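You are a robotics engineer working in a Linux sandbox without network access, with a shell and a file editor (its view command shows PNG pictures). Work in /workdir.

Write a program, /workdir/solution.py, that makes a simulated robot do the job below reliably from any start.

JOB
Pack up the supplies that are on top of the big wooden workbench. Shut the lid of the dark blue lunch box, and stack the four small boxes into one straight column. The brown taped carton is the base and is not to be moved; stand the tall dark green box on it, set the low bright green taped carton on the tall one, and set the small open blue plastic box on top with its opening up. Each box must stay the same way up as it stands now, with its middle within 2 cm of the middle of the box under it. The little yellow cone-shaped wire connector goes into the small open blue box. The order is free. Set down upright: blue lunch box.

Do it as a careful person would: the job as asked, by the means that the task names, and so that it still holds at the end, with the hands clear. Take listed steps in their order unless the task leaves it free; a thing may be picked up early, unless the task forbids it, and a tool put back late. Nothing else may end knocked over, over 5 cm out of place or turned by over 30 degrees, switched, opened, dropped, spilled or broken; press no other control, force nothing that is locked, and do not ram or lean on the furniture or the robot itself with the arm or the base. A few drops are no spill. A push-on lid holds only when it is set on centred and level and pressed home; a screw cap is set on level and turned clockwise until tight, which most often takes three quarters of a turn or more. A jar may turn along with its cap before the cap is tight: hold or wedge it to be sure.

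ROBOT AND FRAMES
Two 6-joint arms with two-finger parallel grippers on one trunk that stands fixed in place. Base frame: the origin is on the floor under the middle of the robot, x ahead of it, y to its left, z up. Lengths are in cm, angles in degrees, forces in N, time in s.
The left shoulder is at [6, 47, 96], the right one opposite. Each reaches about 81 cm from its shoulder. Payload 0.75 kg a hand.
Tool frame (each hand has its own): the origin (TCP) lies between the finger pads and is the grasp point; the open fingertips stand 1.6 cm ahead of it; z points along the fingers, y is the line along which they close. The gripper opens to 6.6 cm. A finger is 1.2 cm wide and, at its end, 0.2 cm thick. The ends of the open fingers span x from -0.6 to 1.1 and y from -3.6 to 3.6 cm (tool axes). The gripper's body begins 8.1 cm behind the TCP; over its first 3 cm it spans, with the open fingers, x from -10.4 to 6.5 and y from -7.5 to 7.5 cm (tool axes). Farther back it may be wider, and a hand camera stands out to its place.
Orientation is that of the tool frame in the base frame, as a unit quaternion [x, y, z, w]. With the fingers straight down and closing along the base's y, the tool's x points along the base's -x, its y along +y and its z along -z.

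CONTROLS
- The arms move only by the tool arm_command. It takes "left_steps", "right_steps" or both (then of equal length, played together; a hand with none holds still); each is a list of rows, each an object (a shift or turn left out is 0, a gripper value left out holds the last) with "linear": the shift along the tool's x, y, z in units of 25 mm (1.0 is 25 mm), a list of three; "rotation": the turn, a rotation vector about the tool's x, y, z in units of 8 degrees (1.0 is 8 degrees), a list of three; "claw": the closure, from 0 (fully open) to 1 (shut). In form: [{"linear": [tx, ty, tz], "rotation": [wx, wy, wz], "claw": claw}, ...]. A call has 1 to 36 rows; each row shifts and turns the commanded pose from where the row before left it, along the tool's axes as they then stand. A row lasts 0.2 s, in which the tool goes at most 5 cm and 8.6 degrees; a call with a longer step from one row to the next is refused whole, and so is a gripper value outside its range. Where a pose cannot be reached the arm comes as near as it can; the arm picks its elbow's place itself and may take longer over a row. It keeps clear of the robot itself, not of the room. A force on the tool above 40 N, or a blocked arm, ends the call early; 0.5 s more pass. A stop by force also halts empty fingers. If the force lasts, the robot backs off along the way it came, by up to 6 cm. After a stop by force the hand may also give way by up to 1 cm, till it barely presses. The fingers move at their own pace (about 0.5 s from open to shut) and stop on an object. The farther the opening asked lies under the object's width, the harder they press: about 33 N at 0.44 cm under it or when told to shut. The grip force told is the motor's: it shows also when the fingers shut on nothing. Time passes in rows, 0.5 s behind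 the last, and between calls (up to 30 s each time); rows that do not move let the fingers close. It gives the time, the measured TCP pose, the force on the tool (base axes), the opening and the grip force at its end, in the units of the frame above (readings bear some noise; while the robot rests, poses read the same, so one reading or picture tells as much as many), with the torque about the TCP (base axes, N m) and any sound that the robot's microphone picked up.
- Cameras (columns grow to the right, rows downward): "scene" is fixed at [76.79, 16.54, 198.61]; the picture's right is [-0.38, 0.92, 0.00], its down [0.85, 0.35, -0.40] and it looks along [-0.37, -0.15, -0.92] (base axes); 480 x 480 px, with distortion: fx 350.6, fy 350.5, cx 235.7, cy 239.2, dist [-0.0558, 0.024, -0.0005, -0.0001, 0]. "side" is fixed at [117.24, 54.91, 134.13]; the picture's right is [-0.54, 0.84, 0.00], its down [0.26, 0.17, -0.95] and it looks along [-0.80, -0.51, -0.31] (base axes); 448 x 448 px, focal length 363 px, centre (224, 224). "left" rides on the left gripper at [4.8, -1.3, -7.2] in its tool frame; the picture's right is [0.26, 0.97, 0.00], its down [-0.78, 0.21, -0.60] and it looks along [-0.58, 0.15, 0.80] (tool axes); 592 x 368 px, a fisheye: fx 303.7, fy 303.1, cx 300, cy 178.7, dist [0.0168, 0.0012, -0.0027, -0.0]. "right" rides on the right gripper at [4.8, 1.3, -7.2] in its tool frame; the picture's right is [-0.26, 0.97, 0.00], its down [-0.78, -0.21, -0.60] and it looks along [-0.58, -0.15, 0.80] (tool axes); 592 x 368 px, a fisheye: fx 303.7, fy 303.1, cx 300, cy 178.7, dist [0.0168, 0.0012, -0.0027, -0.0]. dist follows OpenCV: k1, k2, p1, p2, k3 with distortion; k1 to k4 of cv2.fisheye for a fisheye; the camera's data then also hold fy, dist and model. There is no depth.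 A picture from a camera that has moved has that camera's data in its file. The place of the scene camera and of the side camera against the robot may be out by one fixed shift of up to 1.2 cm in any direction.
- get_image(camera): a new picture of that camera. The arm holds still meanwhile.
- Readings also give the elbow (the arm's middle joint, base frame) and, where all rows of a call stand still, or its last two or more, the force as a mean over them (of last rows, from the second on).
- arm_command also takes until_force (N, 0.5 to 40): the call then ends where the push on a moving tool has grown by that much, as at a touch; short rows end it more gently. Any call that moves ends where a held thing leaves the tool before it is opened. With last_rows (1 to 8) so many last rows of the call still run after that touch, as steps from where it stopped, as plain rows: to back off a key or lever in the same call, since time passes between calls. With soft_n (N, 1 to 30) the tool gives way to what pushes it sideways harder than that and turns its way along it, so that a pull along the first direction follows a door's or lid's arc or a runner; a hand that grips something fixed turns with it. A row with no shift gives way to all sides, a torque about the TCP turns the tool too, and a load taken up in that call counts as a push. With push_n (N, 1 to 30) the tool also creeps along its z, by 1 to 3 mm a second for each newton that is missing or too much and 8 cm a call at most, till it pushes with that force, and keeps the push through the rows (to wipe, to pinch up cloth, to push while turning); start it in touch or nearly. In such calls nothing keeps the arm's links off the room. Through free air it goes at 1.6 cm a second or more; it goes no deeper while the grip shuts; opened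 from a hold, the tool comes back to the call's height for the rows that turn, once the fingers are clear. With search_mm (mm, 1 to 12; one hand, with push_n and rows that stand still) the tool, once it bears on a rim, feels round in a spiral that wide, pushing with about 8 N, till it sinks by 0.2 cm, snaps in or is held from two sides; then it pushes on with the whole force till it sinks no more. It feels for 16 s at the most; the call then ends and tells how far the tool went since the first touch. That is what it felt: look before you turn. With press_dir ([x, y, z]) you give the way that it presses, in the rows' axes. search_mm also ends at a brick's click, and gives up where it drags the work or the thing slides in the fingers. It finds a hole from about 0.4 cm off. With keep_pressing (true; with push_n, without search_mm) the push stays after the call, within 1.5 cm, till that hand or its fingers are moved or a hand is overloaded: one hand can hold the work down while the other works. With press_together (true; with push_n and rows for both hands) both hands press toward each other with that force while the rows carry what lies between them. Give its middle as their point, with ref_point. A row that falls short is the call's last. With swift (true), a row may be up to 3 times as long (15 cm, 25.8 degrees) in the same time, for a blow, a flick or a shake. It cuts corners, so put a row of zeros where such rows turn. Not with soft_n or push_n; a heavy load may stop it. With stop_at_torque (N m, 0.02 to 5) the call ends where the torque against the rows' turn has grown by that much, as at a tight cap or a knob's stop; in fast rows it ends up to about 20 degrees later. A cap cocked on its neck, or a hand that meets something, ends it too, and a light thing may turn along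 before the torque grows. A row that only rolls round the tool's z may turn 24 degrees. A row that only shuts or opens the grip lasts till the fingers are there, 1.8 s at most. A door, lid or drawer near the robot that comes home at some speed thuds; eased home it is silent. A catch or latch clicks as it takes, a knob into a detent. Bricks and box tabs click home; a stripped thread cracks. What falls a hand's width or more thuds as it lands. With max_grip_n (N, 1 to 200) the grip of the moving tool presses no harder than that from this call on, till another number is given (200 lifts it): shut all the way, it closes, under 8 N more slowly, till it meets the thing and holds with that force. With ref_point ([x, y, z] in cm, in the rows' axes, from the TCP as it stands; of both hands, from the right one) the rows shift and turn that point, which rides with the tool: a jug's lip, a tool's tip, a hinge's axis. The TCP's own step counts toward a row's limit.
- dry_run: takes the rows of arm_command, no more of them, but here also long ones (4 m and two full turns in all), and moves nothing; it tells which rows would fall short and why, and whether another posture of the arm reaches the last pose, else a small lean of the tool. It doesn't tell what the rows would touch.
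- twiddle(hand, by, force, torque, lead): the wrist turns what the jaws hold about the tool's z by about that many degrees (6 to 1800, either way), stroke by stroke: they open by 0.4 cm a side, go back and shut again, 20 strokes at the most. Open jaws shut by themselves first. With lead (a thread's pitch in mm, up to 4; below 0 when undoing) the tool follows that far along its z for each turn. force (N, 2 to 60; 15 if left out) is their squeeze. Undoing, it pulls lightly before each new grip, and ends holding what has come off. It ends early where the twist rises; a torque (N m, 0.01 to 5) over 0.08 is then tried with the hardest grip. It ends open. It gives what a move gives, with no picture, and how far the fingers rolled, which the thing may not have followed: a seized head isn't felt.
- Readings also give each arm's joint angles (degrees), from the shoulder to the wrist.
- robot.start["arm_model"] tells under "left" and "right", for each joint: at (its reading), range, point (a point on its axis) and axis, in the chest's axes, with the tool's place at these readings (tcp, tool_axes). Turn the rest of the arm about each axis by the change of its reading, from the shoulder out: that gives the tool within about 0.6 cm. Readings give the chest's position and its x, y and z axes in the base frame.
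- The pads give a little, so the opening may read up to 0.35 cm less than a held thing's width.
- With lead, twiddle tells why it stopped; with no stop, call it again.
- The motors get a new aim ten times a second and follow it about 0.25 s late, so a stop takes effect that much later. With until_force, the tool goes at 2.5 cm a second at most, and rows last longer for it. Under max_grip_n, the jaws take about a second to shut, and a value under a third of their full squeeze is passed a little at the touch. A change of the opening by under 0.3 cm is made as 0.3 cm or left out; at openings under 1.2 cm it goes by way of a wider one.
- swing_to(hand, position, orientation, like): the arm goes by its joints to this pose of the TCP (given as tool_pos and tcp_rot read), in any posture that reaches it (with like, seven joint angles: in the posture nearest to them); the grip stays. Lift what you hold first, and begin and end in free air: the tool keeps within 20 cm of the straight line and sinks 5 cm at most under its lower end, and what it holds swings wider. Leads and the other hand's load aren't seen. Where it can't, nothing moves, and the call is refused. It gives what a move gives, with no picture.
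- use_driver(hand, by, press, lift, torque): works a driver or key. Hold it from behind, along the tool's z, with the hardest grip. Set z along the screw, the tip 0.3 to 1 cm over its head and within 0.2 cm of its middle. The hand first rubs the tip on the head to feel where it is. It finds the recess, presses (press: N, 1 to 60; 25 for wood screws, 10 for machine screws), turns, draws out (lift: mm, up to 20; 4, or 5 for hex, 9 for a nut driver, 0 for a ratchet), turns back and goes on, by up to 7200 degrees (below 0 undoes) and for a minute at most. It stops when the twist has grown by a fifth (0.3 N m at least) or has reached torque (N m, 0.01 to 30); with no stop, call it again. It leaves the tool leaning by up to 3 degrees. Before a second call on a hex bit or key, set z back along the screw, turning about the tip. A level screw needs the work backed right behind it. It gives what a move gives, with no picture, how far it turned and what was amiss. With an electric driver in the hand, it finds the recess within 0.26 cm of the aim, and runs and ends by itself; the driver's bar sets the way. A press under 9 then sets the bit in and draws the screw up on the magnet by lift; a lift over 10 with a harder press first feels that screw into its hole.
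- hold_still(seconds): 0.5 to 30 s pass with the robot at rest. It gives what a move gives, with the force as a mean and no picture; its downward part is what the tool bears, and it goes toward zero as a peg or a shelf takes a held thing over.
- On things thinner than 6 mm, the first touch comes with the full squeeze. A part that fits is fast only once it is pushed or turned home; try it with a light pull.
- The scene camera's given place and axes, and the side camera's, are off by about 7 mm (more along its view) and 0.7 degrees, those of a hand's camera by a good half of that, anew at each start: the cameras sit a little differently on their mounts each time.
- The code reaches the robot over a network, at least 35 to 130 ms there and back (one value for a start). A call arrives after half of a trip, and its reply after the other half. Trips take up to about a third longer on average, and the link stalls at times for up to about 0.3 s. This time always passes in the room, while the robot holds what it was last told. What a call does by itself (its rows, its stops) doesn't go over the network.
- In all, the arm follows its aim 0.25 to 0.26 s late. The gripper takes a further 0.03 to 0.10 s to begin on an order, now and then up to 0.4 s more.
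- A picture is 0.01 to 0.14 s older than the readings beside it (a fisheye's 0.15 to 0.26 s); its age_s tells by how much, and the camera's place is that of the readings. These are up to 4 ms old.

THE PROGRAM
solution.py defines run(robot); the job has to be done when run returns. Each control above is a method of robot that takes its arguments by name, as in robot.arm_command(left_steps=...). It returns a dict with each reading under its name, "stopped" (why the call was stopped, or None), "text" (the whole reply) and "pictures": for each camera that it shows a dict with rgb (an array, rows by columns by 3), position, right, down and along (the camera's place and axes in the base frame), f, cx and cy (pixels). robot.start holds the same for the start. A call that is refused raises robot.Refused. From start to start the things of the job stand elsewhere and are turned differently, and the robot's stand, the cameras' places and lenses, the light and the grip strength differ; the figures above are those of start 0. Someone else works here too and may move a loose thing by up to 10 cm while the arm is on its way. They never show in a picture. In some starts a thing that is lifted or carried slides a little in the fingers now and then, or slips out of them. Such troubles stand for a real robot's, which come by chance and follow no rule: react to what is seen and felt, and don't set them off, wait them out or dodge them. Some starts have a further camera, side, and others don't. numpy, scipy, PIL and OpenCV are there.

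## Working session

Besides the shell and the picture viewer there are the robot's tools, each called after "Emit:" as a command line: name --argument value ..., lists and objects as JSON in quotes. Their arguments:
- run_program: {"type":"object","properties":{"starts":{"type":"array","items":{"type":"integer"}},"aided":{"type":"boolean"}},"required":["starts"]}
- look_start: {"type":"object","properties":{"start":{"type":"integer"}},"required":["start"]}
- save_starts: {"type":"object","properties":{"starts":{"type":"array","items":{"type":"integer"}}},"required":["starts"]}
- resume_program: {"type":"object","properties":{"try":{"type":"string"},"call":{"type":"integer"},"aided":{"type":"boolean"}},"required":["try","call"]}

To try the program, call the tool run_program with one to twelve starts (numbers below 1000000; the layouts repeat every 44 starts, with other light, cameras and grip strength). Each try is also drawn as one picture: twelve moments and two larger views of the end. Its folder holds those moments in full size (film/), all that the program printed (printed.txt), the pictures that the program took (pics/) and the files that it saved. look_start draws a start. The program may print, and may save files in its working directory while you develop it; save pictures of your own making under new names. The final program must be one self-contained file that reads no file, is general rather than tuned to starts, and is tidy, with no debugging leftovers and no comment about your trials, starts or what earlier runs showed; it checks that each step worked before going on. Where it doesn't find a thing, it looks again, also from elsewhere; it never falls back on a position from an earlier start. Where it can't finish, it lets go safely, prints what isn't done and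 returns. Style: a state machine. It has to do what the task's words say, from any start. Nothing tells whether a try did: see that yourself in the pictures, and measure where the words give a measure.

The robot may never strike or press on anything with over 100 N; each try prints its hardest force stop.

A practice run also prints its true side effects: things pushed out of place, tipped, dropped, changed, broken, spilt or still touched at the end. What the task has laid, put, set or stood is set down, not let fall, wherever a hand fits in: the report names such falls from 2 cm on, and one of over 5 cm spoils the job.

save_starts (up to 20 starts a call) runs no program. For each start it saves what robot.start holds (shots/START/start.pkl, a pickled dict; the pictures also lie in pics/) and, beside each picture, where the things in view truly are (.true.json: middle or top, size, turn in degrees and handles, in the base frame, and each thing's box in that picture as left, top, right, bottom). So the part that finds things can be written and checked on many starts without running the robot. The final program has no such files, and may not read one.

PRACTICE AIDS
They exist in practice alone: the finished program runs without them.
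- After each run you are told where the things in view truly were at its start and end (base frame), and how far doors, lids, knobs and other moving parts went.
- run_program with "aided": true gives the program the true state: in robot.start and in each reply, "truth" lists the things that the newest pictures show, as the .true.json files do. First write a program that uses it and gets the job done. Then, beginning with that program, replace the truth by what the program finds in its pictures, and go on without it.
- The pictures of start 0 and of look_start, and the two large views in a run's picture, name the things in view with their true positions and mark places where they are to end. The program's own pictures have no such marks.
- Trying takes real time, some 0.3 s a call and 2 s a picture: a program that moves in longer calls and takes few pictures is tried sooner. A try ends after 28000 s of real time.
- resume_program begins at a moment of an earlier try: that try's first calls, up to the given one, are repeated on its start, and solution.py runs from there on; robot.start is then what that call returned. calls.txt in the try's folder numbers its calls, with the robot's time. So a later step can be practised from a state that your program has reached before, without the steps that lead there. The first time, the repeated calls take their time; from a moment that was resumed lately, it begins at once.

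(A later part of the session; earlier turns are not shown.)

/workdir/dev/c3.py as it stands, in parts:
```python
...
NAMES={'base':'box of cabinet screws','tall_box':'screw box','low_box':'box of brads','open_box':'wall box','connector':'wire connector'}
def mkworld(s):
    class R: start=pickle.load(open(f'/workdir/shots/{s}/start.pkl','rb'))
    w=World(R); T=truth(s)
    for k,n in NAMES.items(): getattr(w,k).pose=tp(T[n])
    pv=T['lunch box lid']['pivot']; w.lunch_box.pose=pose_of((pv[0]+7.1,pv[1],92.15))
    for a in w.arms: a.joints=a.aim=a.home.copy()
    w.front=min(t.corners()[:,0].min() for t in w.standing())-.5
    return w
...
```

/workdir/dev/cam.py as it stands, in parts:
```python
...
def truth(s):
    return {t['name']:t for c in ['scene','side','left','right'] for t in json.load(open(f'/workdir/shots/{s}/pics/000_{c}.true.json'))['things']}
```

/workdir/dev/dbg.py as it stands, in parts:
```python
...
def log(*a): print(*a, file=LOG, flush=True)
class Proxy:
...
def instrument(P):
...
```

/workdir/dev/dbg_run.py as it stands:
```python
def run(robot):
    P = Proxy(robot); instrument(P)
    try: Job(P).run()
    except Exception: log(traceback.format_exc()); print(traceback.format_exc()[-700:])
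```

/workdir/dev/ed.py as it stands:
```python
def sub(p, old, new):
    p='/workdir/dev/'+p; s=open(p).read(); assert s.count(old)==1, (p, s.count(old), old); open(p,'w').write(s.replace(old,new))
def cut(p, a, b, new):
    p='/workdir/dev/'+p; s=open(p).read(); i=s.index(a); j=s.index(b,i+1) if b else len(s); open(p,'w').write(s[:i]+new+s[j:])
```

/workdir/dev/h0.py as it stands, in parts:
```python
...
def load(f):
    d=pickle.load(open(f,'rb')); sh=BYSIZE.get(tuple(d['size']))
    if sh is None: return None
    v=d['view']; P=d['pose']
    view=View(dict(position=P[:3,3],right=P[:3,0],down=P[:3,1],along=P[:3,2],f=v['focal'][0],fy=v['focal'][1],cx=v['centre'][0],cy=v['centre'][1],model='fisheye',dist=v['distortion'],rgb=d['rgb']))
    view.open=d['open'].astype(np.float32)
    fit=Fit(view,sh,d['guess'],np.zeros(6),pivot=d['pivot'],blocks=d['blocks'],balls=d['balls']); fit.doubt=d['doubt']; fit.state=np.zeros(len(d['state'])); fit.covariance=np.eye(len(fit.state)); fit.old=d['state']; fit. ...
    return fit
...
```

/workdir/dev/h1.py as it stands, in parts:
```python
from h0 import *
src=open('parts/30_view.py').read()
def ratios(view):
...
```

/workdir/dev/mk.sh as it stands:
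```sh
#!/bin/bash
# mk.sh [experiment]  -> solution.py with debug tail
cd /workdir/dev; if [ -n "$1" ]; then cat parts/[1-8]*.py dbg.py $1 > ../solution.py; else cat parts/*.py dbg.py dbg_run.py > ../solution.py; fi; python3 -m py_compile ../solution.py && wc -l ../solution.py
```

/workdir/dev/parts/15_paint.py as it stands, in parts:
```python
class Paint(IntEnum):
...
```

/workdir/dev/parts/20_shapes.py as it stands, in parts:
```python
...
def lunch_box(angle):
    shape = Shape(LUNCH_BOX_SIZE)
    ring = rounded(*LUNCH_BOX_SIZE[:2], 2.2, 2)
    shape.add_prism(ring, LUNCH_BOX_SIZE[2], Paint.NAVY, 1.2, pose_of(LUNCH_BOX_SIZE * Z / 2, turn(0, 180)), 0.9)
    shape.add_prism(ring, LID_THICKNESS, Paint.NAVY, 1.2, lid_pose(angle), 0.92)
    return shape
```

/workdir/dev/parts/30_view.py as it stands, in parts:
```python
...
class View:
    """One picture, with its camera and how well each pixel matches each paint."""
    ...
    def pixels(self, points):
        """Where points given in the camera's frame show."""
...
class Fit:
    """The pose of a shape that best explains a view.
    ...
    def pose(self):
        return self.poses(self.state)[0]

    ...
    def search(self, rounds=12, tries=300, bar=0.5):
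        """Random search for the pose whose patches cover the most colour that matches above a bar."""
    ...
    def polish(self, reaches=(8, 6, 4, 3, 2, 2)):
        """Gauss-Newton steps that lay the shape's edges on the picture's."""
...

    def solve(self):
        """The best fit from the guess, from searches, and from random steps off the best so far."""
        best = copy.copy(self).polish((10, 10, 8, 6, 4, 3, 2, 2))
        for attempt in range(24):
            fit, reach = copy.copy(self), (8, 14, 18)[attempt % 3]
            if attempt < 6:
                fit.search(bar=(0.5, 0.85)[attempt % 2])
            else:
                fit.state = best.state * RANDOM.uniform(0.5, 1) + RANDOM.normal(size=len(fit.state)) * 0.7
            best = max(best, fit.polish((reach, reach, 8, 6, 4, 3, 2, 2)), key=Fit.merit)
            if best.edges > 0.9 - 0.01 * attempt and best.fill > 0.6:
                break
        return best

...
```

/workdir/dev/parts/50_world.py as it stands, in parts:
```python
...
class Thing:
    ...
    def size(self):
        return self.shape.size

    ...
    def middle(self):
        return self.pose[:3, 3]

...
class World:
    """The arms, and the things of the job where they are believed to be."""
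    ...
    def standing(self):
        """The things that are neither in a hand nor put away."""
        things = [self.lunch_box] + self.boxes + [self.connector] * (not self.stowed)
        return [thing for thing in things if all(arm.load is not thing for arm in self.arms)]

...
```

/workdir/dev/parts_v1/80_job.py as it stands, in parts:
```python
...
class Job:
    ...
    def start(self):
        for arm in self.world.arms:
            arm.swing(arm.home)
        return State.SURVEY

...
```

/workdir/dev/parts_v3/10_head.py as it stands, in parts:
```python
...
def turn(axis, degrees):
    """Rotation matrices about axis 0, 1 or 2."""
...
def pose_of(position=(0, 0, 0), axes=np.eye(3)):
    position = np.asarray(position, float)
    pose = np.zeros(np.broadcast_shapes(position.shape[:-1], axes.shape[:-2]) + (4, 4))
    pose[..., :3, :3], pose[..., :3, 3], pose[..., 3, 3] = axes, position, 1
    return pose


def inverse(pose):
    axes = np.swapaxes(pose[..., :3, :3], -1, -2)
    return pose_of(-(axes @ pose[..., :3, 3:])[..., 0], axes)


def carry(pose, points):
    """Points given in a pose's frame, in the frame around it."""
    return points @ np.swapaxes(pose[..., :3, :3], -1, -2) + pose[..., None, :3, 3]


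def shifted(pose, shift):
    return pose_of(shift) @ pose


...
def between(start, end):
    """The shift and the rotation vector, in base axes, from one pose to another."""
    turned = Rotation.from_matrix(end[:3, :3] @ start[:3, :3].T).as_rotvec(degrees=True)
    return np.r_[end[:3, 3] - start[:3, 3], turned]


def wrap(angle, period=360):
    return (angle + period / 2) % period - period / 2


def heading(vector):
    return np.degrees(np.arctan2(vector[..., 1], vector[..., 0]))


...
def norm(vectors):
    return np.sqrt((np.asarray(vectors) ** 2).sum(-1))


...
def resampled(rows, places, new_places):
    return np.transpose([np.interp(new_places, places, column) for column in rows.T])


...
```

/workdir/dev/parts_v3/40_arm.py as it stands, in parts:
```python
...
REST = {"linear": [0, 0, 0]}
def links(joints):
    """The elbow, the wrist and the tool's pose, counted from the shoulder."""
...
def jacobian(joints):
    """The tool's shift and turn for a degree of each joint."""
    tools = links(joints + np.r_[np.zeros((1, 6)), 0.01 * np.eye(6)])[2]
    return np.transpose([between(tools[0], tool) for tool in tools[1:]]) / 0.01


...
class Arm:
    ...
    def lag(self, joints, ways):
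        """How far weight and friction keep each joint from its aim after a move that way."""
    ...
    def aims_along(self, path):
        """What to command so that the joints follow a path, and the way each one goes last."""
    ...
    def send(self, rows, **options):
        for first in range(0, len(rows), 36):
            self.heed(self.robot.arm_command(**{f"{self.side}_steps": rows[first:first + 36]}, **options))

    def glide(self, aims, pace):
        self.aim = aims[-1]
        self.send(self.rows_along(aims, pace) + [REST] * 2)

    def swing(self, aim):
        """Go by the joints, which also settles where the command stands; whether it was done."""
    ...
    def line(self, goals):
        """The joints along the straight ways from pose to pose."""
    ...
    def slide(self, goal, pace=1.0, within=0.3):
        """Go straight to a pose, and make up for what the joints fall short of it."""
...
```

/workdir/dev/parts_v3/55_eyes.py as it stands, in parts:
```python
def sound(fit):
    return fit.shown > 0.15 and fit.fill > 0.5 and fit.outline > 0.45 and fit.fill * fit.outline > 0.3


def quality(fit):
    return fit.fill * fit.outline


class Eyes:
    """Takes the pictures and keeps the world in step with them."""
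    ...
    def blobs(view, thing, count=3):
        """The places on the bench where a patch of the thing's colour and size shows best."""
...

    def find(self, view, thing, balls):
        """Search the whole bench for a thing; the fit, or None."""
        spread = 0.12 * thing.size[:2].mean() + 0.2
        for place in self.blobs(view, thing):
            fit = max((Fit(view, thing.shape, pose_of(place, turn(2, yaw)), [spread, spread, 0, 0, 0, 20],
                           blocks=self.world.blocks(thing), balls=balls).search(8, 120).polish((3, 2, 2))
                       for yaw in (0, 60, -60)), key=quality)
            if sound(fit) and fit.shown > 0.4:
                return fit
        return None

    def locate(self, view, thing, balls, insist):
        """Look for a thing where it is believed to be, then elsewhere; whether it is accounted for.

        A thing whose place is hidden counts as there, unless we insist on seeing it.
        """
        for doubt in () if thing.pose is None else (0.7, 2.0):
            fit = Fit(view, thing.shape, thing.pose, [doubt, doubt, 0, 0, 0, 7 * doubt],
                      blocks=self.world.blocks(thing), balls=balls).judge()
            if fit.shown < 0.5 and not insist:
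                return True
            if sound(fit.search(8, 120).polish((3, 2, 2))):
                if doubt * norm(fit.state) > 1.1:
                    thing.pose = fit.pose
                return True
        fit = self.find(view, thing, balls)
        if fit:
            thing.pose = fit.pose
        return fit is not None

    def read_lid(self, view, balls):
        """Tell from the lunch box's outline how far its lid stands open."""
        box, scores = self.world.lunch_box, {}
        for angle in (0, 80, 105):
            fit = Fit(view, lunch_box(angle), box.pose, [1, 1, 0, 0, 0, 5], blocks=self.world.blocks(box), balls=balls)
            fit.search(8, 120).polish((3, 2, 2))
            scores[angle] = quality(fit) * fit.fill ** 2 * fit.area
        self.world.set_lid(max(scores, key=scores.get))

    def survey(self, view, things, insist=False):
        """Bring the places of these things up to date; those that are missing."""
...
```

View /workdir/dev/a.png

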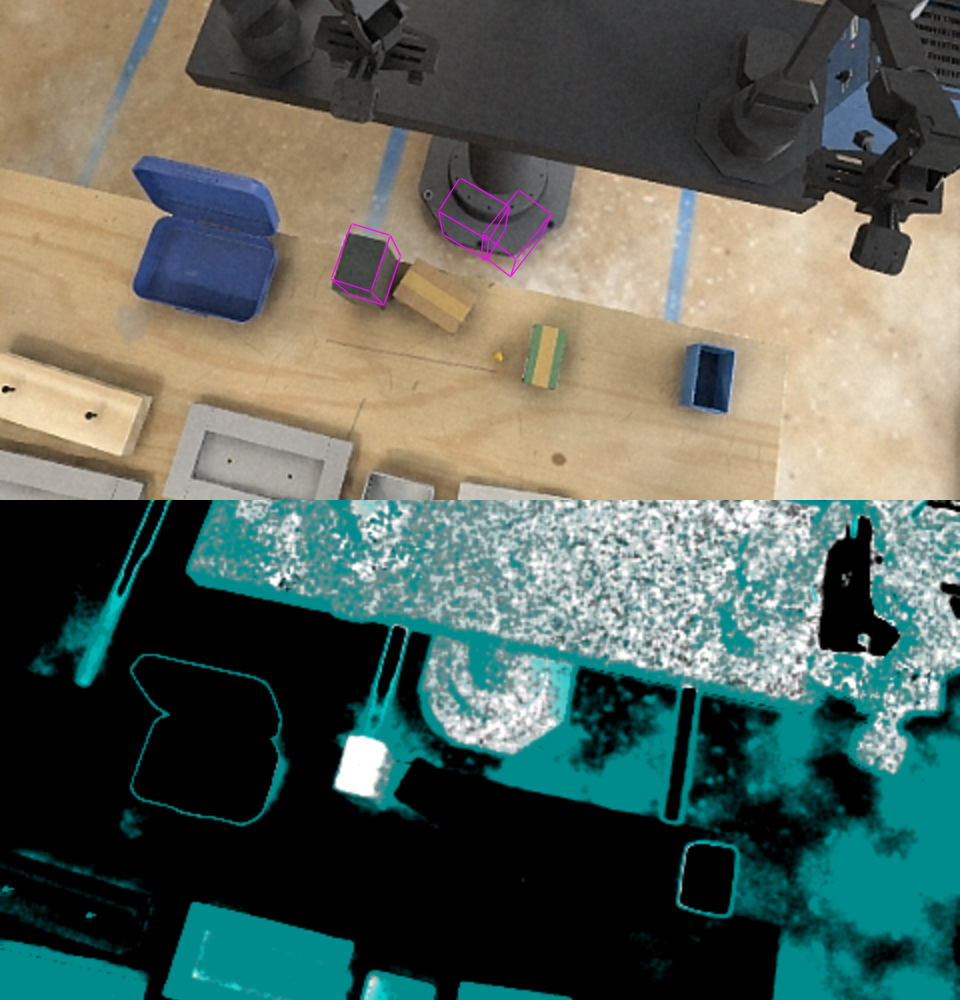

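```bash
cd /workdir/dev; python3 - <<'E'
from ed import *
p='parts/55_eyes.py'
cut(p,'    def find(self, view','    def locate','''    def find(self, view, thing, balls):
        """Search the whole bench for a thing; the fit, or None."""
        spread, fits = 0.12 * thing.size[:2].mean() + 0.2, []
        for place in self.blobs(view, thing):
            fits += [Fit(view, thing.shape, pose_of(place, turn(2, yaw)), [spread, spread, 0, 0, 0, 20],
                         blocks=self.world.blocks(thing), balls=balls).sketch() for yaw in (0, 60, -60)]
            fits = [fit for fit in fits if sound(fit) and fit.shown > 0.4 and fit.outline > 0.5]
            if any(quality(fit) > 0.6 for fit in fits):
                break
        return max(fits, key=quality, default=None)

''')
sub(p,'''            if sound(fit.search(8, 120).polish((3, 2, 2))):
''','''            fit = fit.sketch()
            if sound(fit):
''')
sub(p,'''            fit = Fit(view, lunch_box(angle), box.pose, [1, 1, 0, 0, 0, 5], blocks=self.world.blocks(box), balls=balls)
            fit.search(8, 120).polish((3, 2, 2))
''','''            fit = Fit(view, lunch_box(angle), box.pose, [1, 1, 0, 0, 0, 5],
                      blocks=self.world.blocks(box), balls=balls).sketch()
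''')
sub('parts/30_view.py','''    def solve(self):''','''    def sketch(self):
        """A quick fit, for things that show small."""
        return max((copy.copy(self).search(8, 120, bar).polish((3, 2, 2)) for bar in (0.5, 0.7)), key=Fit.merit)

    def solve(self):''')
E
cat > h4.py <<'E'
from c3 import *
errs=[]; Q={}; old=Eyes.find
def f(s,v,t,b):
    r=old(s,v,t,b)
    if r: Q.setdefault(t.name,[]).append((r.fill,r.outline,quality(r)))
    return r
Eyes.find=f; t0=time.time()
for s in range(int(sys.argv[1]),int(sys.argv[2])):
    class R: start=pickle.load(open(f'/workdir/shots/{s}/start.pkl','rb'))
    w=World(R); e=Eyes(R,w); T=truth(s); miss=e.survey(View(R.start['pictures']['scene'],'scene'),w.standing())
    d={k:np.r_[getattr(w,k).middle[:2]-T[n]['centre'][:2],wrap(heading(getattr(w,k).pose[:3,0])-T[n]['yaw'],180)] for k,n in NAMES.items() if getattr(w,k).pose is not None}
    m=np.median([v[:2] for v in d.values()],0); bad={k:(v-np.r_[m,0]).round(1) for k,v in d.items() if norm(v[:2]-m)>.9 or abs(v[2])>5 and k!='connector'}
    if 'tall_box' in d: errs.append(d['tall_box']-np.r_[m,0])
    if miss or bad: print(s,[t.name for t in miss],bad,flush=True)
print(np.std(errs,0),np.abs(errs).max(0),time.time()-t0)
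for k,v in Q.items(): print(k,np.sort(v,0)[:3].T.ravel(),np.median(v,0))
E
python3 h4.py 0 30 > p0.txt & python3 h4.py 30 60 > p1.txt; wait; cat p0.txt p1.txt
```

```text
8 ['wire connector'] {'open_box': array([-0.2,  0.2,  5.1])}
10 ['wire connector'] {}
15 ['wire connector'] {'open_box': array([ 0.2, -0.1,  5.4])}
16 ['wire connector'] {}
24 [] {'tall_box': array([-0.3,  0. ,  6.7])}
[0.23 0.19 1.86] [0.61 0.47 6.66] 139.61523127555847
lunch box [0.96 0.98 0.98 0.67 0.71 0.76 0.67 0.7  0.74] [0.99 0.84 0.84]
brown carton [0.63 0.69 0.69 0.67 0.73 0.76 0.47 0.53 0.55] [0.77 0.93 0.7 ]
tall dark green box [0.77 0.78 0.78 0.8  0.82 0.89 0.69 0.72 0.75] [0.84 1.   0.83]
bright green carton [0.56 0.56 0.6  0.67 0.69 0.69 0.38 0.4  0.41] [0.71 0.87 0.61]
open blue box [0.84 0.84 0.85 0.72 0.77 0.78 0.6  0.68 0.69] [0.9  0.95 0.85]
wire connector [0.5  0.51 0.53 0.67 0.75 0.78 0.41 0.42 0.48] [0.65 1.   0.61]
50 ['wire connector'] {}
51 ['wire connector'] {}
59 ['wire connector'] {'open_box': array([ 0.2, -0.6, -5.5])}
[0.19 0.24 1.12] [0.46 0.58 2.86] 134.62315607070923
lunch box [0.96 0.97 0.98 0.6  0.63 0.63 0.6  0.62 0.62] [1.   0.85 0.84]
brown carton [0.68 0.73 0.74 0.71 0.78 0.79 0.54 0.59 0.59] [0.78 0.95 0.75]
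tall dark green box [0.73 0.76 0.76 0.94 0.95 0.96 0.69 0.74 0.75] [0.81 1.   0.8 ]
bright green carton [0.59 0.61 0.62 0.67 0.69 0.7  0.39 0.43 0.45] [0.71 0.86 0.61]
open blue box [0.82 0.84 0.84 0.67 0.78 0.78 0.63 0.64 0.65] [0.88 0.94 0.83]
wire connector [0.51 0.53 0.54 0.55 0.76 0.86 0.32 0.51 0.53] [0.63 1.   0.6 ]
```

```bash
cd /workdir/dev; cat > h6.py <<'E'
from c3 import *
ims=[]
for s in map(int,sys.argv[1:]):
    w=mkworld(s); e=Eyes(None,w); v=View(pickle.load(open(f'/workdir/shots/{s}/start.pkl','rb'))['pictures']['scene'],'scene'); thing=w.connector
    uv=v.pixels(carry(inverse(v.pose),thing.middle[None]))[0].astype(int); c=lambda im:cv2.resize(im[uv[1]-25:uv[1]+25,uv[0]-25:uv[0]+25].astype(np.uint8),None,fx=5,fy=5,interpolation=cv2.INTER_NEAREST)
    for place in e.blobs(v,thing):
        fit=Fit(v,thing.shape,pose_of(place),[.4,.4,0,0,0,20]).sketch(); print(s,place,thing.middle,'f%.2f o%.2f a%.0f'%(fit.fill,fit.outline,fit.area))
    ims.append(np.vstack([c(v.rgb),c(np.dstack([v.matches[Paint.YELLOW]*255]*3))]))
cv2.imwrite('a.png',np.hstack(ims)[...,::-1])
E
python3 h6.py 8 10 15 16 50 51 59
```

```text
8 [63.5 21.5 91.2] [62.2 22.6 91.2] f0.45 o1.00 a19
10 [57.  35.5 91.2] [57.3 36.7 91.2] f0.39 o1.00 a19
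15 [68.5 13.5 91.2] [66.1 15.1 91.2] f0.31 o1.00 a15
16 [66.  20.5 91.2] [65.6 21.2 91.2] f0.48 o1.00 a18
50 [50.   9.5 91.2] [51.  10.  91.2] f0.49 o1.00 a16
51 [59.  17.5 91.2] [59.3 18.3 91.2] f0.44 o1.00 a16
59 [67.5 13.5 91.2] [66.1 15.1 91.2] f0.42 o1.00 a18
```

View /workdir/dev/a.png

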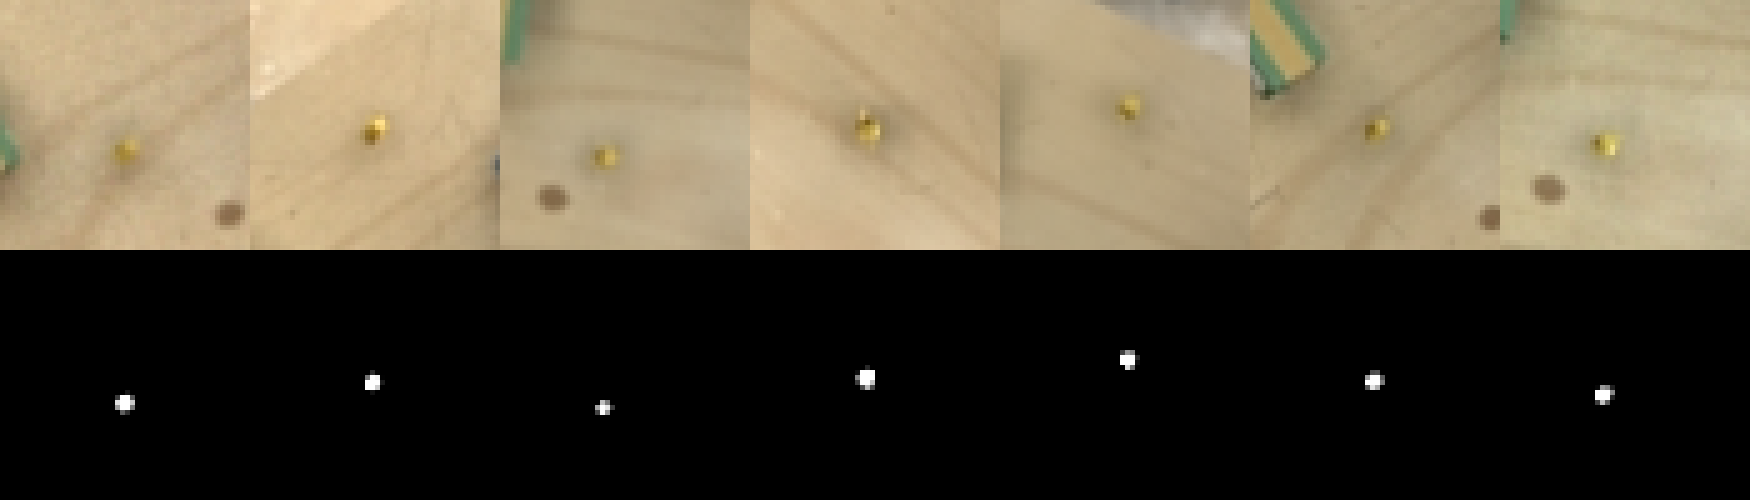

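```bash
cd /workdir/dev; python3 - <<'E'
from ed import *
p='parts/55_eyes.py'
cut(p,'def sound(fit)','def quality','''def sound(fit):
    """Whether a fit can be trusted. Blur takes the more colour from a thing the smaller it shows."""
    fill = fit.fill * (1 + 4 / np.sqrt(fit.area + 10))
    return fit.shown > 0.15 and fill > 0.52 and fit.outline > 0.45 and fill * fit.outline > 0.32


''')
E
python3 h4.py 0 30 > p0.txt & python3 h4.py 30 60 > p1.txt; wait; cat p0.txt p1.txt | grep -v "^[a-z]"; python3 - <<'E'
import json,glob,numpy as np
P={}
for s in range(44):
    for f in glob.glob(f'/workdir/shots/{s}/pics/*scene.true.json'):
        d=json.load(open(f)); d=d if isinstance(d,list) else d.get('things',d)
        for t in d:
            if 'centre' in t: P.setdefault(t['name'],[]).append(t['centre'])
for k,v in P.items(): print(k,len(v),np.min(v,0),np.max(v,0))
E
```

```text
8 [] {'open_box': array([-0.3,  0.1,  5.1])}
15 [] {'open_box': array([ 0.2, -0.1,  5.4])}
24 [] {'tall_box': array([-0.3,  0. ,  6.7])}
[0.23 0.2  1.86] [0.61 0.47 6.66] 143.84970951080322
59 [] {'open_box': array([ 0.3, -0.5, -5.5])}
[0.2  0.25 1.12] [0.46 0.69 2.86] 135.99582958221436
lunch box lid 44 [ 42.8 -49.  101. ] [ 47.8 -29.  101. ]
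screw box 44 [ 48.3 -31.5  97.5] [71.5  1.9 97.5]
box of cabinet screws 44 [ 49.4 -14.7  93. ] [67.  15.6 93. ]
box of brads 44 [48.3 -1.6 92. ] [69.3 28.5 92. ]
wall box 44 [48.3 13.5 93.5] [69.1 54.  93.5]
wire connector 44 [46.1  1.5 91.2] [70.5 43.8 91.2]
lunch box 19 [ 54.  -44.   92.1] [ 59.  -29.   92.1]
```

```bash
cd /workdir/dev; cat > x7.py <<'E'
def toothed(path, height):
    out = [path[0]]
    for a, b in zip(path[:-1], path[1:]):
        d = b - a
        if d[1] * d[2] < 0:
            n = int(np.ceil((abs(d[1]) * 0.65 + abs(d[2]) * 0.4) / height))
            for k in range(n):
                p, q = a + d * k / n, a + d * (k + 1) / n
                apex = (p + q) / 2; apex[1:3] = np.minimum(p, q)[1:3] - 0.05
                out += [apex, q]
        else: out.append(b)
    return np.array(out)
def rows_of(aims, n):
    tools = links(resampled(aims, np.arange(len(aims)), np.linspace(0, len(aims) - 1, n * (len(aims) - 1) + 1)))[2]
    moves = [between(np.eye(4), m) for m in inverse(tools[:-1]) @ tools[1:]]
    return [{"linear": (m[:3] / 2.5).tolist(), "rotation": (m[3:] / 8).tolist()} for m in moves]
def run(robot):
    robot.start['pictures'] = {c: robot.get_image(camera=c)['pictures'][c] for c in ('left', 'right')}
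    P = Proxy(robot); instrument(P)
    try:
        w = World(P); arm = max(w.arms, key=lambda a: a.pose[0, 3]); arm.load = w.tall_box; arm.grip = np.eye(4)
        arm.swing(arm.joints - arm.lag(arm.joints, 0)); arm.slide(shifted(arm.pose, 1.5 * Z), within=2); p0 = arm.pose
        way = (arm.shoulder - p0[:3, 3]) * [1, 1, 0]; way /= norm(way)
        for height, n in ((1.5, 3), (1.5, 2), (0.8, 2), (3, 3)):
            for goal in (shifted(p0, 4 * way), p0, shifted(p0, -1 * way), p0):
                try:
                    if not arm.aim_known: arm.swing(arm.joints - arm.lag(arm.joints, 0))
                    path = toothed(arm.line(goal), height); aims, ways = arm.aims_along(path); rows = rows_of(aims, n); arm.aim = aims[-1]
                    arm.send(rows + [REST] * 2)
                    log('== teeth', height, n, len(rows), between(goal, arm.pose), arm.joints - path[-1])
                except Trouble: pass
    except Exception: log(traceback.format_exc())
E
./mk.sh x7.py
```

```text
2154 ../solution.py
```

Emit:
resume_program --try "023_start41" --call 317 --aided true

```text
start 41: the program ran to its end; ended at 677 s after 29 calls; force stops 16, the hardest at 40 N; side effects: screw box is still touched; picture: runs/024_start41/film.png
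truly, at the start (base frame, cm): lunch box lid middle [47.8, -34.0, 101.0], turned to 105.0 degrees (shut 0.0, open 105.0); screw box middle [69.0, -10.6, 97.5], turned 0.0 degrees; box of cabinet screws middle [56.7, 15.6, 93.0], turned 82.0 degrees; box of brads middle [67.6, 17.8, 92.0], turned 0.0 degrees; wall box middle [57.5, 32.5, 93.5], turned 0.0 degrees; wire connector middle [70.5, 31.0, 91.2], turned -103.0 degrees; lunch box middle [59.0, -34.0, 92.1], turned 90.0 degrees
truly, at the end (base frame, cm): lunch box lid middle [58.9, -34.0, 96.7], turned to -0.0 degrees (shut 0.0, open 105.0); screw box middle [57.0, -1.2, 98.4], turned -1.0 degrees; box of cabinet screws middle [56.7, 15.6, 93.0], turned 82.0 degrees; box of brads middle [68.5, 22.2, 92.0], turned -32.0 degrees; wall box middle [56.8, 38.5, 93.5], turned 15.0 degrees; wire connector middle [58.1, 37.6, 91.0], turned 138.0 degrees; wire connector middle [87.0, 7.1, 97.3], turned -90.0 degrees; junction box middle [87.0, 4.5, 93.1], turned -90.0 degrees; lunch box middle [58.6, -34.0, 92.2], turned 90.0 degrees; drilled drawer front middle [86.0, -17.0, 90.9], turned -90.0 degrees; drywall patch middle [87.0, 22.0, 90.6], turned -85.0 degrees
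truly, parts that move: lunch box lid turns from 0 (shut) to 105 (open) degrees: 105 at the start, -0 to 105 on the way, -0 at the end; hanging cleat first screw slides from 0 (shut) to 18 (open) mm: 0 at the start, 0 to 0 on the way, 0 at the end; hanging cleat second screw slides from 0 (shut) to 18 (open) mm: 0 at the start, 0 to 0 on the way, 0 at the end
```

```bash
cd /workdir/dev; grep -v "^!!!" ../runs/024_start41/log.txt | cut -c1-170
```

```text
  #1 t617 l swing_to [ 54.3   -1.32 103.03] q [ 59  47  53 -83  55  91] F [  8 -14  -4] w 5.86 21.7   
  #2 t619 l 8 [ 54.26  -1.24 103.53] q [ 59  47  52 -80  56  88] F [  3  -4 -15] w 5.86 21.6   
    follow miss [-0.04  0.08 -1.    0.06  1.19  0.51] dq [-0.02  0.54  0.13 -1.01  0.38 -0.08] moved [ 0.  -0.7 -1.5 -1.4  0.2  2.6]
  #3 t622 l 36 [ 53.71  -1.12 102.  ] q [ 59  46  54 -80  56  90] F [-9 18 -5] w 5.86 22.0  stopped in row 14 (left hand): the force on the tool passed its limit at 40 N 
  #4 t623 l swing_to [ 53.67  -1.13 101.87] q [ 59  46  54 -79  56  90] F [ 2 -3 -7] w 5.86 21.6   
  #5 t627 l 17 [ 54.16  -1.04 103.13] q [ 59  46  53 -80  56  88] F [0 0 0] w 5.86 21.7   
== teeth 1.5 3 15 [-0.1   0.2  -0.4   0.02  0.76 -0.08] [ 0.08 -0.5   1.19 -0.47 -0.25 -0.25]
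  #6 t634 l 29 [ 54.99  -1.58 103.43] q [ 58  49  48 -78  56  86] F [-3  3  0] w 5.86 22.1   
== teeth 1.5 3 27 [ 0.02  0.37 -0.1  -0.2   0.57  0.16] [ 0.2  -0.6   0.87 -0.66  0.1  -0.02]
  #7 t636 l 17 [ 54.75  -1.77 103.39] q [ 59  49  47 -77  56  86] F [-4  5 -2] w 5.86 21.5  stopped in row 8 (left hand): the force on the tool passed its limit at 40 N (
  #8 t637 l swing_to [ 54.67  -1.77 103.13] q [ 59  49  47 -76  56  86] F [-2  3 -8] w 5.86 21.7   
  #9 t640 l 36 [ 54.02  -1.74 102.22] q [ 59  48  50 -77  56  88] F [-4  3 -2] w 5.86 22.2  stopped in row 14 (left hand): the force on the tool passed its limit at 40 N 
  #10 t641 l swing_to [ 54.    -1.76 102.21] q [ 59  48  50 -77  56  88] F [-3  5 -8] w 5.86 21.5   
  #11 t644 l 12 [ 54.34  -1.43 102.4 ] q [ 59  48  51 -79  56  88] F [  9 -15  -1] w 5.86 22.2   
== teeth 1.5 2 10 [ 0.08 -0.19 -1.13  0.22  1.27  0.2 ] [ 0.02  1.19 -0.84 -1.22  0.06  0.52]
  #12 t647 l 12 [ 54.94  -1.94 103.59] q [ 58  49  46 -78  56  84] F [ 1 -2  1] w 5.86 21.6   
== teeth 1.5 2 10 [-0.03  0.01  0.06 -0.07  0.43 -0.09] [ 0.01 -0.04 -0.38 -0.88  0.13  0.79]
  #13 t650 l 16 [ 54.68  -1.83 102.37] q [ 59  49  48 -78  56  86] F [-6 10 -3] w 5.86 21.7  stopped in row 10 (left hand): the force on the tool passed its limit at 40 N
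  #14 t651 l swing_to [ 54.62  -1.87 102.19] q [ 59  49  48 -77  56  86] F [ 1 -2 -6] w 5.86 21.7   
  #15 t652 l 36 [ 54.5   -2.05 102.3 ] q [ 59  49  47 -76  56  86] F [-7 11 -2] w 5.86 21.7  stopped in row 6 (left hand): the force on the tool passed its limit at 40 N 
  #16 t653 l swing_to [ 54.47  -2.08 102.3 ] q [ 59  49  47 -75  56  85] F [-5  8 -9] w 5.86 21.5   
  #17 t656 l 28 [ 54.35  -2.02 102.27] q [ 59  49  48 -76  56  86] F [-2  3 -1] w 5.86 21.2  stopped in row 10 (left hand): the force on the tool passed its limit at 40 N
  #18 t657 l swing_to [ 54.34  -2.03 102.27] q [ 59  49  48 -76  56  86] F [  6 -11  -7] w 5.86 22.1   
  #19 t660 l 12 [ 55.04  -1.83 103.54] q [ 58  49  46 -78  56  84] F [-3  4  0] w 5.86 21.8   
== teeth 0.8 2 10 [ 0.07  0.12  0.01 -0.    0.6  -0.03] [ 0.16 -0.18 -0.05 -0.87 -0.09  0.71]
  #20 t662 l 24 [ 54.63  -1.85 102.53] q [ 59  49  48 -77  56  86] F [-13  21  -6] w 5.86 21.7  stopped in row 10 (left hand): the force on the tool passed its limit at 4
  #21 t663 l swing_to [ 54.61  -1.86 102.34] q [ 59  49  48 -76  56  85] F [ 3 -6 -7] w 5.86 21.5   
  #22 t666 l 36 [ 54.33  -1.87 102.21] q [ 59  49  48 -76  56  86] F [-16  24  -5] w 5.86 21.8  stopped in row 9 (left hand): the force on the tool passed its limit at 40
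  #23 t667 l swing_to [ 54.32  -1.89 102.21] q [ 59  49  48 -76  56  86] F [-4  6 -8] w 5.86 21.4   
  #24 t670 l 17 [ 54.5   -1.6  102.07] q [ 59  49  50 -78  56  87] F [-10  18  -4] w 5.87 22.1  stopped in row 14 (left hand): the force on the tool passed its limit at 4
  #25 t671 l swing_to [ 54.48  -1.63 102.07] q [ 59  49  49 -78  56  86] F [-4  9 -8] w 5.86 21.7   
  #26 t675 l 17 [ 55.02  -1.84 103.12] q [ 58  50  47 -78  56  85] F [-13  22  -4] w 5.86 21.7   
== teeth 3 3 15 [ 0.05  0.11 -0.41  0.33  0.65 -0.17] [ 0.15 -0.07  0.46 -0.59 -0.23  0.39]
  #27 t677 l 17 [ 54.71  -1.95 102.65] q [ 59  49  47 -77  56  86] F [-5  9 -3] w 5.86 21.6  stopped in row 9 (left hand): the force on the tool passed its limit at 40 N 
```

```bash
cd /workdir/dev; grep -A14 "#309 " ../runs/023_start41/log.txt | cut -c1-190; cat > x8.py <<'E'
def run(robot):
    robot.start['pictures'] = {c: robot.get_image(camera=c)['pictures'][c] for c in ('left', 'right')}
    P = Proxy(robot); instrument(P)
    try:
        w = World(P); arm = max(w.arms, key=lambda a: a.pose[0, 3]); arm.load = w.tall_box; arm.grip = np.eye(4)
        old = arm.read
        def read(reply):
            old(reply); J = jacobian(arm.joints); J = np.r_[J[:3] / 100 * 180 / np.pi, J[3:]]
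            W = np.r_[reply[arm.side + '_ft_force'], reply[arm.side + '_moment']]
            log('== q', arm.joints, 'q-aim', arm.joints - arm.aim, 'tau', J.T @ W, 'F%.0f' % norm(W[:3]), 'z', P.truth['screw box']['centre'][2])
        arm.read = read
        arm.swing(arm.joints - arm.lag(arm.joints, 0)); arm.slide(shifted(arm.pose, 7 * Z), within=2)
        for j in (2, 1):
            for d in [.5] * 7 + [-.5] * 12 + [.5] * 5:
                try:
                    if not arm.aim_known: arm.swing(arm.joints - arm.lag(arm.joints, 0))
                    arm.glide(np.array([arm.aim, arm.aim + d * np.eye(6)[j]]), 0.5)
                except Trouble: pass
    except Exception: log(traceback.format_exc())
E
./mk.sh x8.py
```

```text
  #309 pic left
    fit [ 8.5  6.  15. ] #309 f1.00 s0.60 o1.00 x0.3 pose [56.94  0.11 97.5 ] yaw-1.4 lean0.0 cam [ 0.04  0.01  0.02 -0.01 -0.1   0.21]
    sight left tall dark green box OK err [ 0.34  0.19 -0.31 -2.58  0.73 -2.24  0.21  0.9   0.05] rel [-7.77 -0.05  4.73] truth [56.9, -0.4, 97.5] yaw -2.0 tilt 0
  #310 t604 l 10 [ 51.58  -1.14 101.98] q [ 61  43  62 -87  57  98] F [-14  21  -1] w 6.56 0.1   
  #311 t605 l swing_to [ 52.4   -1.26 101.8 ] q [ 60  45  60 -87  56  97] F [-14  22  -1] w 6.56 0.0   
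  #312 t606 l swing_to [ 53.38  -1.18 101.59] q [ 60  46  58 -86  55  96] F [-16  23  -1] w 6.56 0.1   
  #313 t607 l swing_to [ 54.28  -1.3  101.43] q [ 59  47  56 -86  55  95] F [-16  24   1] w 6.56 0.0   
  #314 t608 l 2 [ 54.32  -1.32 101.43] q [ 59  47  56 -86  54  95] F [-13  18   2] w 6.56 0.2   
    follow miss [ 0.02 -0.   -0.2  -0.    0.76 -0.07] dq [ 0.08  0.02 -0.16 -0.98 -0.23  0.68] moved [  5.2   7.  -10.6  -1.   -5.1   4.6]
  #315 t610 l 2 [ 54.33  -1.34 101.42] q [ 59  48  56 -86  54  95] F [-9 15  1] w 5.86 21.8 {'max_grip_n': 25}  
  #316 t613 l 13 [ 54.34  -1.21 102.24] q [ 59  47  54 -83  55  90] F [  5  -8 -16] w 5.86 21.9   
    follow miss [-0.02  0.09 -1.7   0.92  1.68  0.21] dq [ 0.07  0.85  0.58 -1.12  0.01  0.28] moved [ 0.  -1.4 -2.2 -2.3  0.4  4.2]
  #317 t615 l 7 [ 54.31  -1.34 103.02] q [ 59  47  53 -83  55  91] F [ 11 -16 -15] w 5.86 21.9   
    follow miss [-0.04 -0.05 -0.93  0.05  0.76  0.34] dq [-0.08  0.73 -0.08 -0.51  0.27 -0.31] moved [-0.1 -0.8 -0.7  0.9  0.1 -0. ]
===== STACK cpu 82
  #318 t617 l swing_to [ 54.23  -1.23 102.57] q [ 59  47  54 -82  55  91] F [-8 11 -4] w 5.86 21.9  stopped (left hand): the force on the tool passed its limit at 40 N (the readings are from
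2141 ../solution.py
```

Emit:
resume_program --try "023_start41" --call 317 --aided true

```text
start 41: the program ran to its end; ended at 707 s after 55 calls; force stops 1, the hardest at 40 N; side effects: screw box is still touched; screw box does not stay where it was left; picture: runs/025_start41/film.png
truly, at the start (base frame, cm): lunch box lid middle [47.8, -34.0, 101.0], turned to 105.0 degrees (shut 0.0, open 105.0); screw box middle [69.0, -10.6, 97.5], turned 0.0 degrees; box of cabinet screws middle [56.7, 15.6, 93.0], turned 82.0 degrees; box of brads middle [67.6, 17.8, 92.0], turned 0.0 degrees; wall box middle [57.5, 32.5, 93.5], turned 0.0 degrees; wire connector middle [70.5, 31.0, 91.2], turned -103.0 degrees; lunch box middle [59.0, -34.0, 92.1], turned 90.0 degrees
truly, at the end (base frame, cm): lunch box lid middle [58.9, -34.0, 96.7], turned to -0.0 degrees (shut 0.0, open 105.0); screw box middle [56.6, -1.0, 102.6], turned -2.0 degrees; box of cabinet screws middle [56.7, 15.6, 93.0], turned 82.0 degrees; box of brads middle [68.5, 22.2, 92.0], turned -32.0 degrees; wall box middle [56.8, 38.5, 93.5], turned 15.0 degrees; wire connector middle [87.0, 7.1, 97.3], turned -90.0 degrees; junction box middle [87.0, 4.5, 93.1], turned -90.0 degrees; lunch box middle [58.6, -34.0, 92.2], turned 90.0 degrees; drilled drawer front middle [86.0, -17.0, 90.9], turned -90.0 degrees; drywall patch middle [87.0, 22.0, 90.6], turned -85.0 degrees
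truly, parts that move: lunch box lid turns from 0 (shut) to 105 (open) degrees: 105 at the start, -0 to 105 on the way, -0 at the end
```

```bash
cd /workdir/dev; grep  "^==\|!!!" ../runs/025_start41/log.txt | cut -c1-190
```

```text
== q [-58.84  46.71  53.22  82.63  55.39 -90.75] q-aim [-0.05  2.66  0.39 -0.48  0.04  0.1 ] tau [-2.75  3.9   0.35 -0.16 -2.52  0.12] F16 z 99.0
== q [-58.85  46.37  44.57  74.85  57.45 -78.4 ] q-aim [-0.08  5.47  0.87 -0.88 -0.05  0.11] tau [-1.99 12.31  5.84 -2.49 -2.23  0.06] F21 z 103.3
== q [-58.86  46.38  43.25  74.21  57.75 -77.02] q-aim [-0.09  2.56  1.3  -0.47 -0.15 -0.46] tau [ 3.2   5.15  5.26 -1.67  3.11  0.1 ] F21 z 104.0
== q [-58.85  46.4   42.76  74.05  57.98 -76.87] q-aim [-0.07  2.58  0.81 -0.63  0.08 -0.31] tau [ 3.14  4.69  4.92 -1.5   3.08  0.09] F21 z 104.3
== q [-58.83  46.29  42.83  73.58  57.93 -76.57] q-aim [-0.05  2.47  0.38 -1.1   0.02 -0.01] tau [-2.04  3.07  0.37 -0.63 -2.16 -0.1 ] F13 z 104.2
== q [-58.84  46.34  43.02  73.79  57.99 -76.42] q-aim [-0.07  2.52  0.06 -0.88  0.08  0.13] tau [-3.51  2.16 -0.82  0.05 -3.16  0.08] F19 z 104.1
== q [-58.85  46.31  43.47  73.76  58.   -76.56] q-aim [-0.08  2.5   0.02 -0.92  0.1   0.  ] tau [-3.94  2.36 -1.22 -0.11 -3.83 -0.08] F23 z 103.7
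== q [-58.8   46.24  44.19  73.57  57.92 -76.13] q-aim [-0.03  2.42  0.23 -1.11  0.01  0.43] tau [ 0.81  3.74  2.91 -0.97  0.88  0.05] F9 z 103.3
== q [-58.8   46.23  44.25  73.6   57.92 -76.44] q-aim [-0.03  2.41 -0.2  -1.07  0.01  0.12] tau [-3.42  2.04 -0.84 -0.13 -3.03 -0.04] F17 z 103.2
== q [-58.81  46.15  45.12  73.6   57.91 -76.44] q-aim [-0.04  2.34  0.16 -1.08  0.01  0.12] tau [-3.84  2.59 -1.08  0.12 -3.76  0.1 ] F22 z 102.7
== q [-58.79  46.17  46.15  73.81  57.92 -77.03] q-aim [-0.01  2.35  0.69 -0.87  0.02 -0.47] tau [-3.58  2.21 -1.65  0.05 -3.93 -0.05] F24 z 102.0
== q [-58.83  46.18  46.03  73.76  57.97 -76.52] q-aim [-0.05  2.36  1.08 -0.92  0.06  0.04] tau [ 2.67  4.49  4.74 -1.59  2.85  0.04] F18 z 102.1
== q [-58.83  46.2   45.15  73.46  58.   -76.05] q-aim [-0.05  2.38  0.7  -1.21  0.1   0.51] tau [ 0.93  4.24  3.44 -1.35  1.45 -0.02] F10 z 102.6
== q [-58.82  46.2   45.08  73.79  58.01 -76.57] q-aim [-0.05  2.38  1.13 -0.89  0.1  -0.01] tau [ 1.5   4.87  4.54 -1.71  2.47 -0.02] F16 z 102.7
== q [-58.83  46.18  44.78  73.83  58.03 -76.5 ] q-aim [-0.06  2.36  1.33 -0.85  0.12  0.06] tau [ 1.75  4.48  3.98 -1.63  1.95 -0.1 ] F13 z 103.0
== q [-58.83  46.13  44.16  73.62  58.02 -76.43] q-aim [-0.05  2.31  1.2  -1.06  0.11  0.13] tau [ 2.85  5.29  5.35 -1.73  3.18  0.06] F21 z 103.4
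== q [-58.84  46.12  43.66  73.6   58.   -76.4 ] q-aim [-0.07  2.3   1.2  -1.08  0.09  0.16] tau [ 1.89  5.    5.22 -1.98  3.13 -0.09] F21 z 103.8
== q [-58.84  46.11  43.35  73.71  58.03 -76.61] q-aim [-0.06  2.29  1.4  -0.97  0.13 -0.05] tau [ 2.93  4.91  5.08 -1.88  3.37 -0.06] F20 z 104.1
== q [-58.81  46.19  42.34  73.67  58.01 -76.2 ] q-aim [-0.03  2.37  0.88 -1.01  0.11  0.36] tau [ 2.49  4.71  5.14 -1.72  3.6   0.01] F22 z 104.7
== q [-58.82  46.14  41.73  73.73  57.97 -76.17] q-aim [-0.04  2.32  0.77 -0.95  0.07  0.39] tau [ 4.05  4.31  5.14 -1.52  4.17  0.06] F25 z 105.2
== q [-58.8   46.19  41.28  73.39  58.05 -75.95] q-aim [-0.03  2.37  0.82 -1.28  0.14  0.61] tau [ 3.05  4.83  5.05 -1.48  3.58  0.11] F21 z 105.4
== q [-58.78  46.16  41.07  73.61  57.95 -76.14] q-aim [-0.01  2.34  1.12 -1.06  0.04  0.42] tau [ 3.15  4.7   4.98 -1.66  3.63 -0.01] F22 z 105.7
== q [-58.79  46.15  40.69  73.65  58.02 -76.35] q-aim [-0.01  2.34  1.24 -1.02  0.12  0.21] tau [ 1.78  4.84  4.51 -1.75  2.85 -0.05] F17 z 105.9
== q [-58.79  46.11  40.68  73.75  57.95 -76.43] q-aim [-0.01  2.3   0.72 -0.93  0.05  0.13] tau [ 0.93  3.67  2.75 -1.09  1.13  0.02] F7 z 106.0
== q [-58.78  46.13  40.36  73.4   57.99 -75.6 ] q-aim [-0.01  2.32 -0.09 -1.27  0.09  0.96] tau [ 3.51  3.9   5.22 -1.5   4.42  0.1 ] F28 z 106.1
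== q [-58.79  46.15  40.88  73.75  58.04 -76.64] q-aim [-0.01  2.33 -0.07 -0.93  0.13 -0.08] tau [-2.64  2.13 -0.28 -0.18 -2.48  0.04] F15 z 105.8
== q [-58.78  46.16  41.    73.48  57.97 -76.11] q-aim [-0.    2.35 -0.46 -1.2   0.06  0.45] tau [ 0.91  2.22  2.19 -0.66  1.27  0.07] F9 z 105.6
== q [-58.78  46.1   42.19  73.65  58.   -76.34] q-aim [-0.    2.28  0.24 -1.03  0.09  0.22] tau [-3.1   1.98 -1.09 -0.13 -3.33 -0.07] F20 z 104.9
== q [-58.78  46.1   42.19  73.68  58.   -76.35] q-aim [-0.    1.78  0.24 -1.    0.09  0.21] tau [ 2.63  2.12  2.63 -0.83  2.12 -0.01] F13 z 104.9
== q [-58.78  46.13  42.19  73.59  57.99 -76.33] q-aim [-0.    1.31  0.24 -1.08  0.09  0.23] tau [ 1.18  0.73  1.15 -0.36  1.17  0.02] F6 z 104.9
== q [-58.77  46.28  42.2   73.54  58.01 -76.12] q-aim [ 0.01  0.96  0.24 -1.14  0.1   0.44] tau [ 1.61  0.25  1.45 -0.42  1.95  0.01] F11 z 104.6
== q [-58.76  46.8   42.52  73.84  58.   -76.82] q-aim [ 0.01  0.98  0.56 -0.84  0.1  -0.26] tau [ 2.77  0.69  2.13 -0.68  2.54 -0.07] F15 z 103.9
== q [-58.76  47.35  42.52  73.85  57.98 -76.6 ] q-aim [ 0.01  1.03  0.56 -0.83  0.08 -0.04] tau [ 3.72 -0.36  2.03 -0.44  3.3  -0.01] F20 z 103.3
== q [-58.77  47.58  42.56  73.88  57.98 -76.72] q-aim [ 0.01  0.76  0.61 -0.79  0.07 -0.16] tau [ 0.18 -1.42 -0.78  0.12  0.06 -0.08] F2 z 103.0
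== q [-58.75  47.98  42.61  73.87  57.97 -76.43] q-aim [ 0.02  0.67  0.66 -0.8   0.07  0.13] tau [ 0.42 -0.51  0.19 -0.03  0.56  0.03] F4 z 102.4
== q [-58.78  48.22  42.41  73.62  58.07 -75.94] q-aim [-0.    1.4   0.46 -1.05  0.17  0.62] tau [ 4.78  2.28  4.94 -1.31  5.35  0.08] F32 z 102.2
== q [-58.77  48.23  42.24  73.43  58.04 -76.36] q-aim [ 0.    1.92  0.29 -1.25  0.13  0.2 ] tau [-1.97  1.9   0.31 -0.51 -1.03 -0.09] F8 z 102.3
== q [-58.76  48.22  42.32  73.49  58.01 -76.44] q-aim [ 0.01  2.4   0.37 -1.18  0.1   0.12] tau [-1.94  3.25  0.54 -0.62 -2.02 -0.11] F13 z 102.3
== q [-58.76  48.14  42.48  73.51  57.95 -76.43] q-aim [ 0.02  2.82  0.53 -1.17  0.05  0.13] tau [-1.02  4.8   1.42 -0.81 -1.89 -0.04] F14 z 102.3
== q [-58.77  48.13  42.36  73.52  58.05 -76.26] q-aim [ 0.    3.32  0.41 -1.15  0.14  0.3 ] tau [ 1.72  6.05  4.65 -1.76  1.71 -0.03] F14 z 102.3
== q [-58.76  47.99  42.47  73.47  57.96 -76.34] q-aim [ 0.01  3.67  0.52 -1.21  0.05  0.22] tau [-4.69  6.03  0.5  -0.78 -4.51  0.03] F28 z 102.4
== q [-58.76  48.    42.35  73.52  57.98 -76.36] q-aim [ 0.02  4.18  0.4  -1.16  0.08  0.2 ] tau [-5.29  7.11  1.03 -1.19 -4.74 -0.05] F30 z 102.5
== q [-58.77  47.89  42.18  73.5   57.99 -76.02] q-aim [ 0.01  4.57  0.22 -1.18  0.09  0.54] tau [-1.68  9.32  4.3  -1.86 -1.86  0.05] F17 z 102.7
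== q [-58.74  47.76  42.25  73.32  57.94 -76.12] q-aim [ 0.03  4.94  0.29 -1.36  0.03  0.44] tau [-4.47  9.15  1.98 -1.36 -4.89  0.02] F33 z 102.8
== q [-58.77  47.69  42.21  72.71  57.99 -76.19] q-aim [ 0.01  5.37  0.26 -1.97  0.09  0.37] tau [ 0.82  1.26  1.8  -0.47  1.39  0.08] F10 z 102.7
!!!! the left arm stopped: stopped in row 6 (left hand): the force on the tool passed its limit at 40 N (the readings are from after the stop); the commanded pose is now the measured one
== q [-58.78  47.76  42.15  72.03  58.01 -75.91] q-aim [-0.06  3.03  0.35 -0.68  0.15  0.28] tau [ 1.25  4.52  3.57 -1.19  1.24  0.05] F11 z 102.5
== q [-58.79  47.75  42.1   71.76  58.08 -75.99] q-aim [-0.07  3.52  0.31 -0.96  0.22  0.2 ] tau [-2.88  5.79  1.78 -0.94 -2.36  0.09] F16 z 102.5
== q [-58.77  47.61  42.19  71.51  58.07 -75.91] q-aim [-0.05  3.88  0.4  -1.2   0.21  0.28] tau [-3.73  7.07  1.9  -1.32 -3.26 -0.02] F22 z 102.5
== q [-58.77  47.53  42.28  71.55  58.07 -76.23] q-aim [-0.05  3.31  0.48 -1.16  0.21 -0.04] tau [-2.18  5.91  1.92 -1.25 -2.26 -0.09] F16 z 102.5
== q [-58.74  47.52  42.15  71.71  58.01 -76.2 ] q-aim [-0.03  2.8   0.36 -1.    0.14 -0.01] tau [ 0.41  4.12  2.85 -1.31  0.66 -0.1 ] F7 z 102.6
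== q [-58.76  47.56  42.14  72.06  58.07 -76.44] q-aim [-0.04  2.33  0.34 -0.65  0.2  -0.25] tau [-2.76  1.76 -1.07 -0.18 -3.16 -0.08] F19 z 102.7
== q [-58.75  47.58  42.11  72.05  58.07 -76.26] q-aim [-0.03  1.86  0.32 -0.66  0.2  -0.07] tau [ 2.25  2.72  3.08 -1.01  2.28  0.  ] F14 z 102.7
== q [-58.76  47.58  42.14  71.85  58.07 -76.09] q-aim [-0.05  1.35  0.35 -0.86  0.2   0.1 ] tau [ 2.56  1.74  2.87 -0.74  2.88  0.02] F16 z 102.6
```

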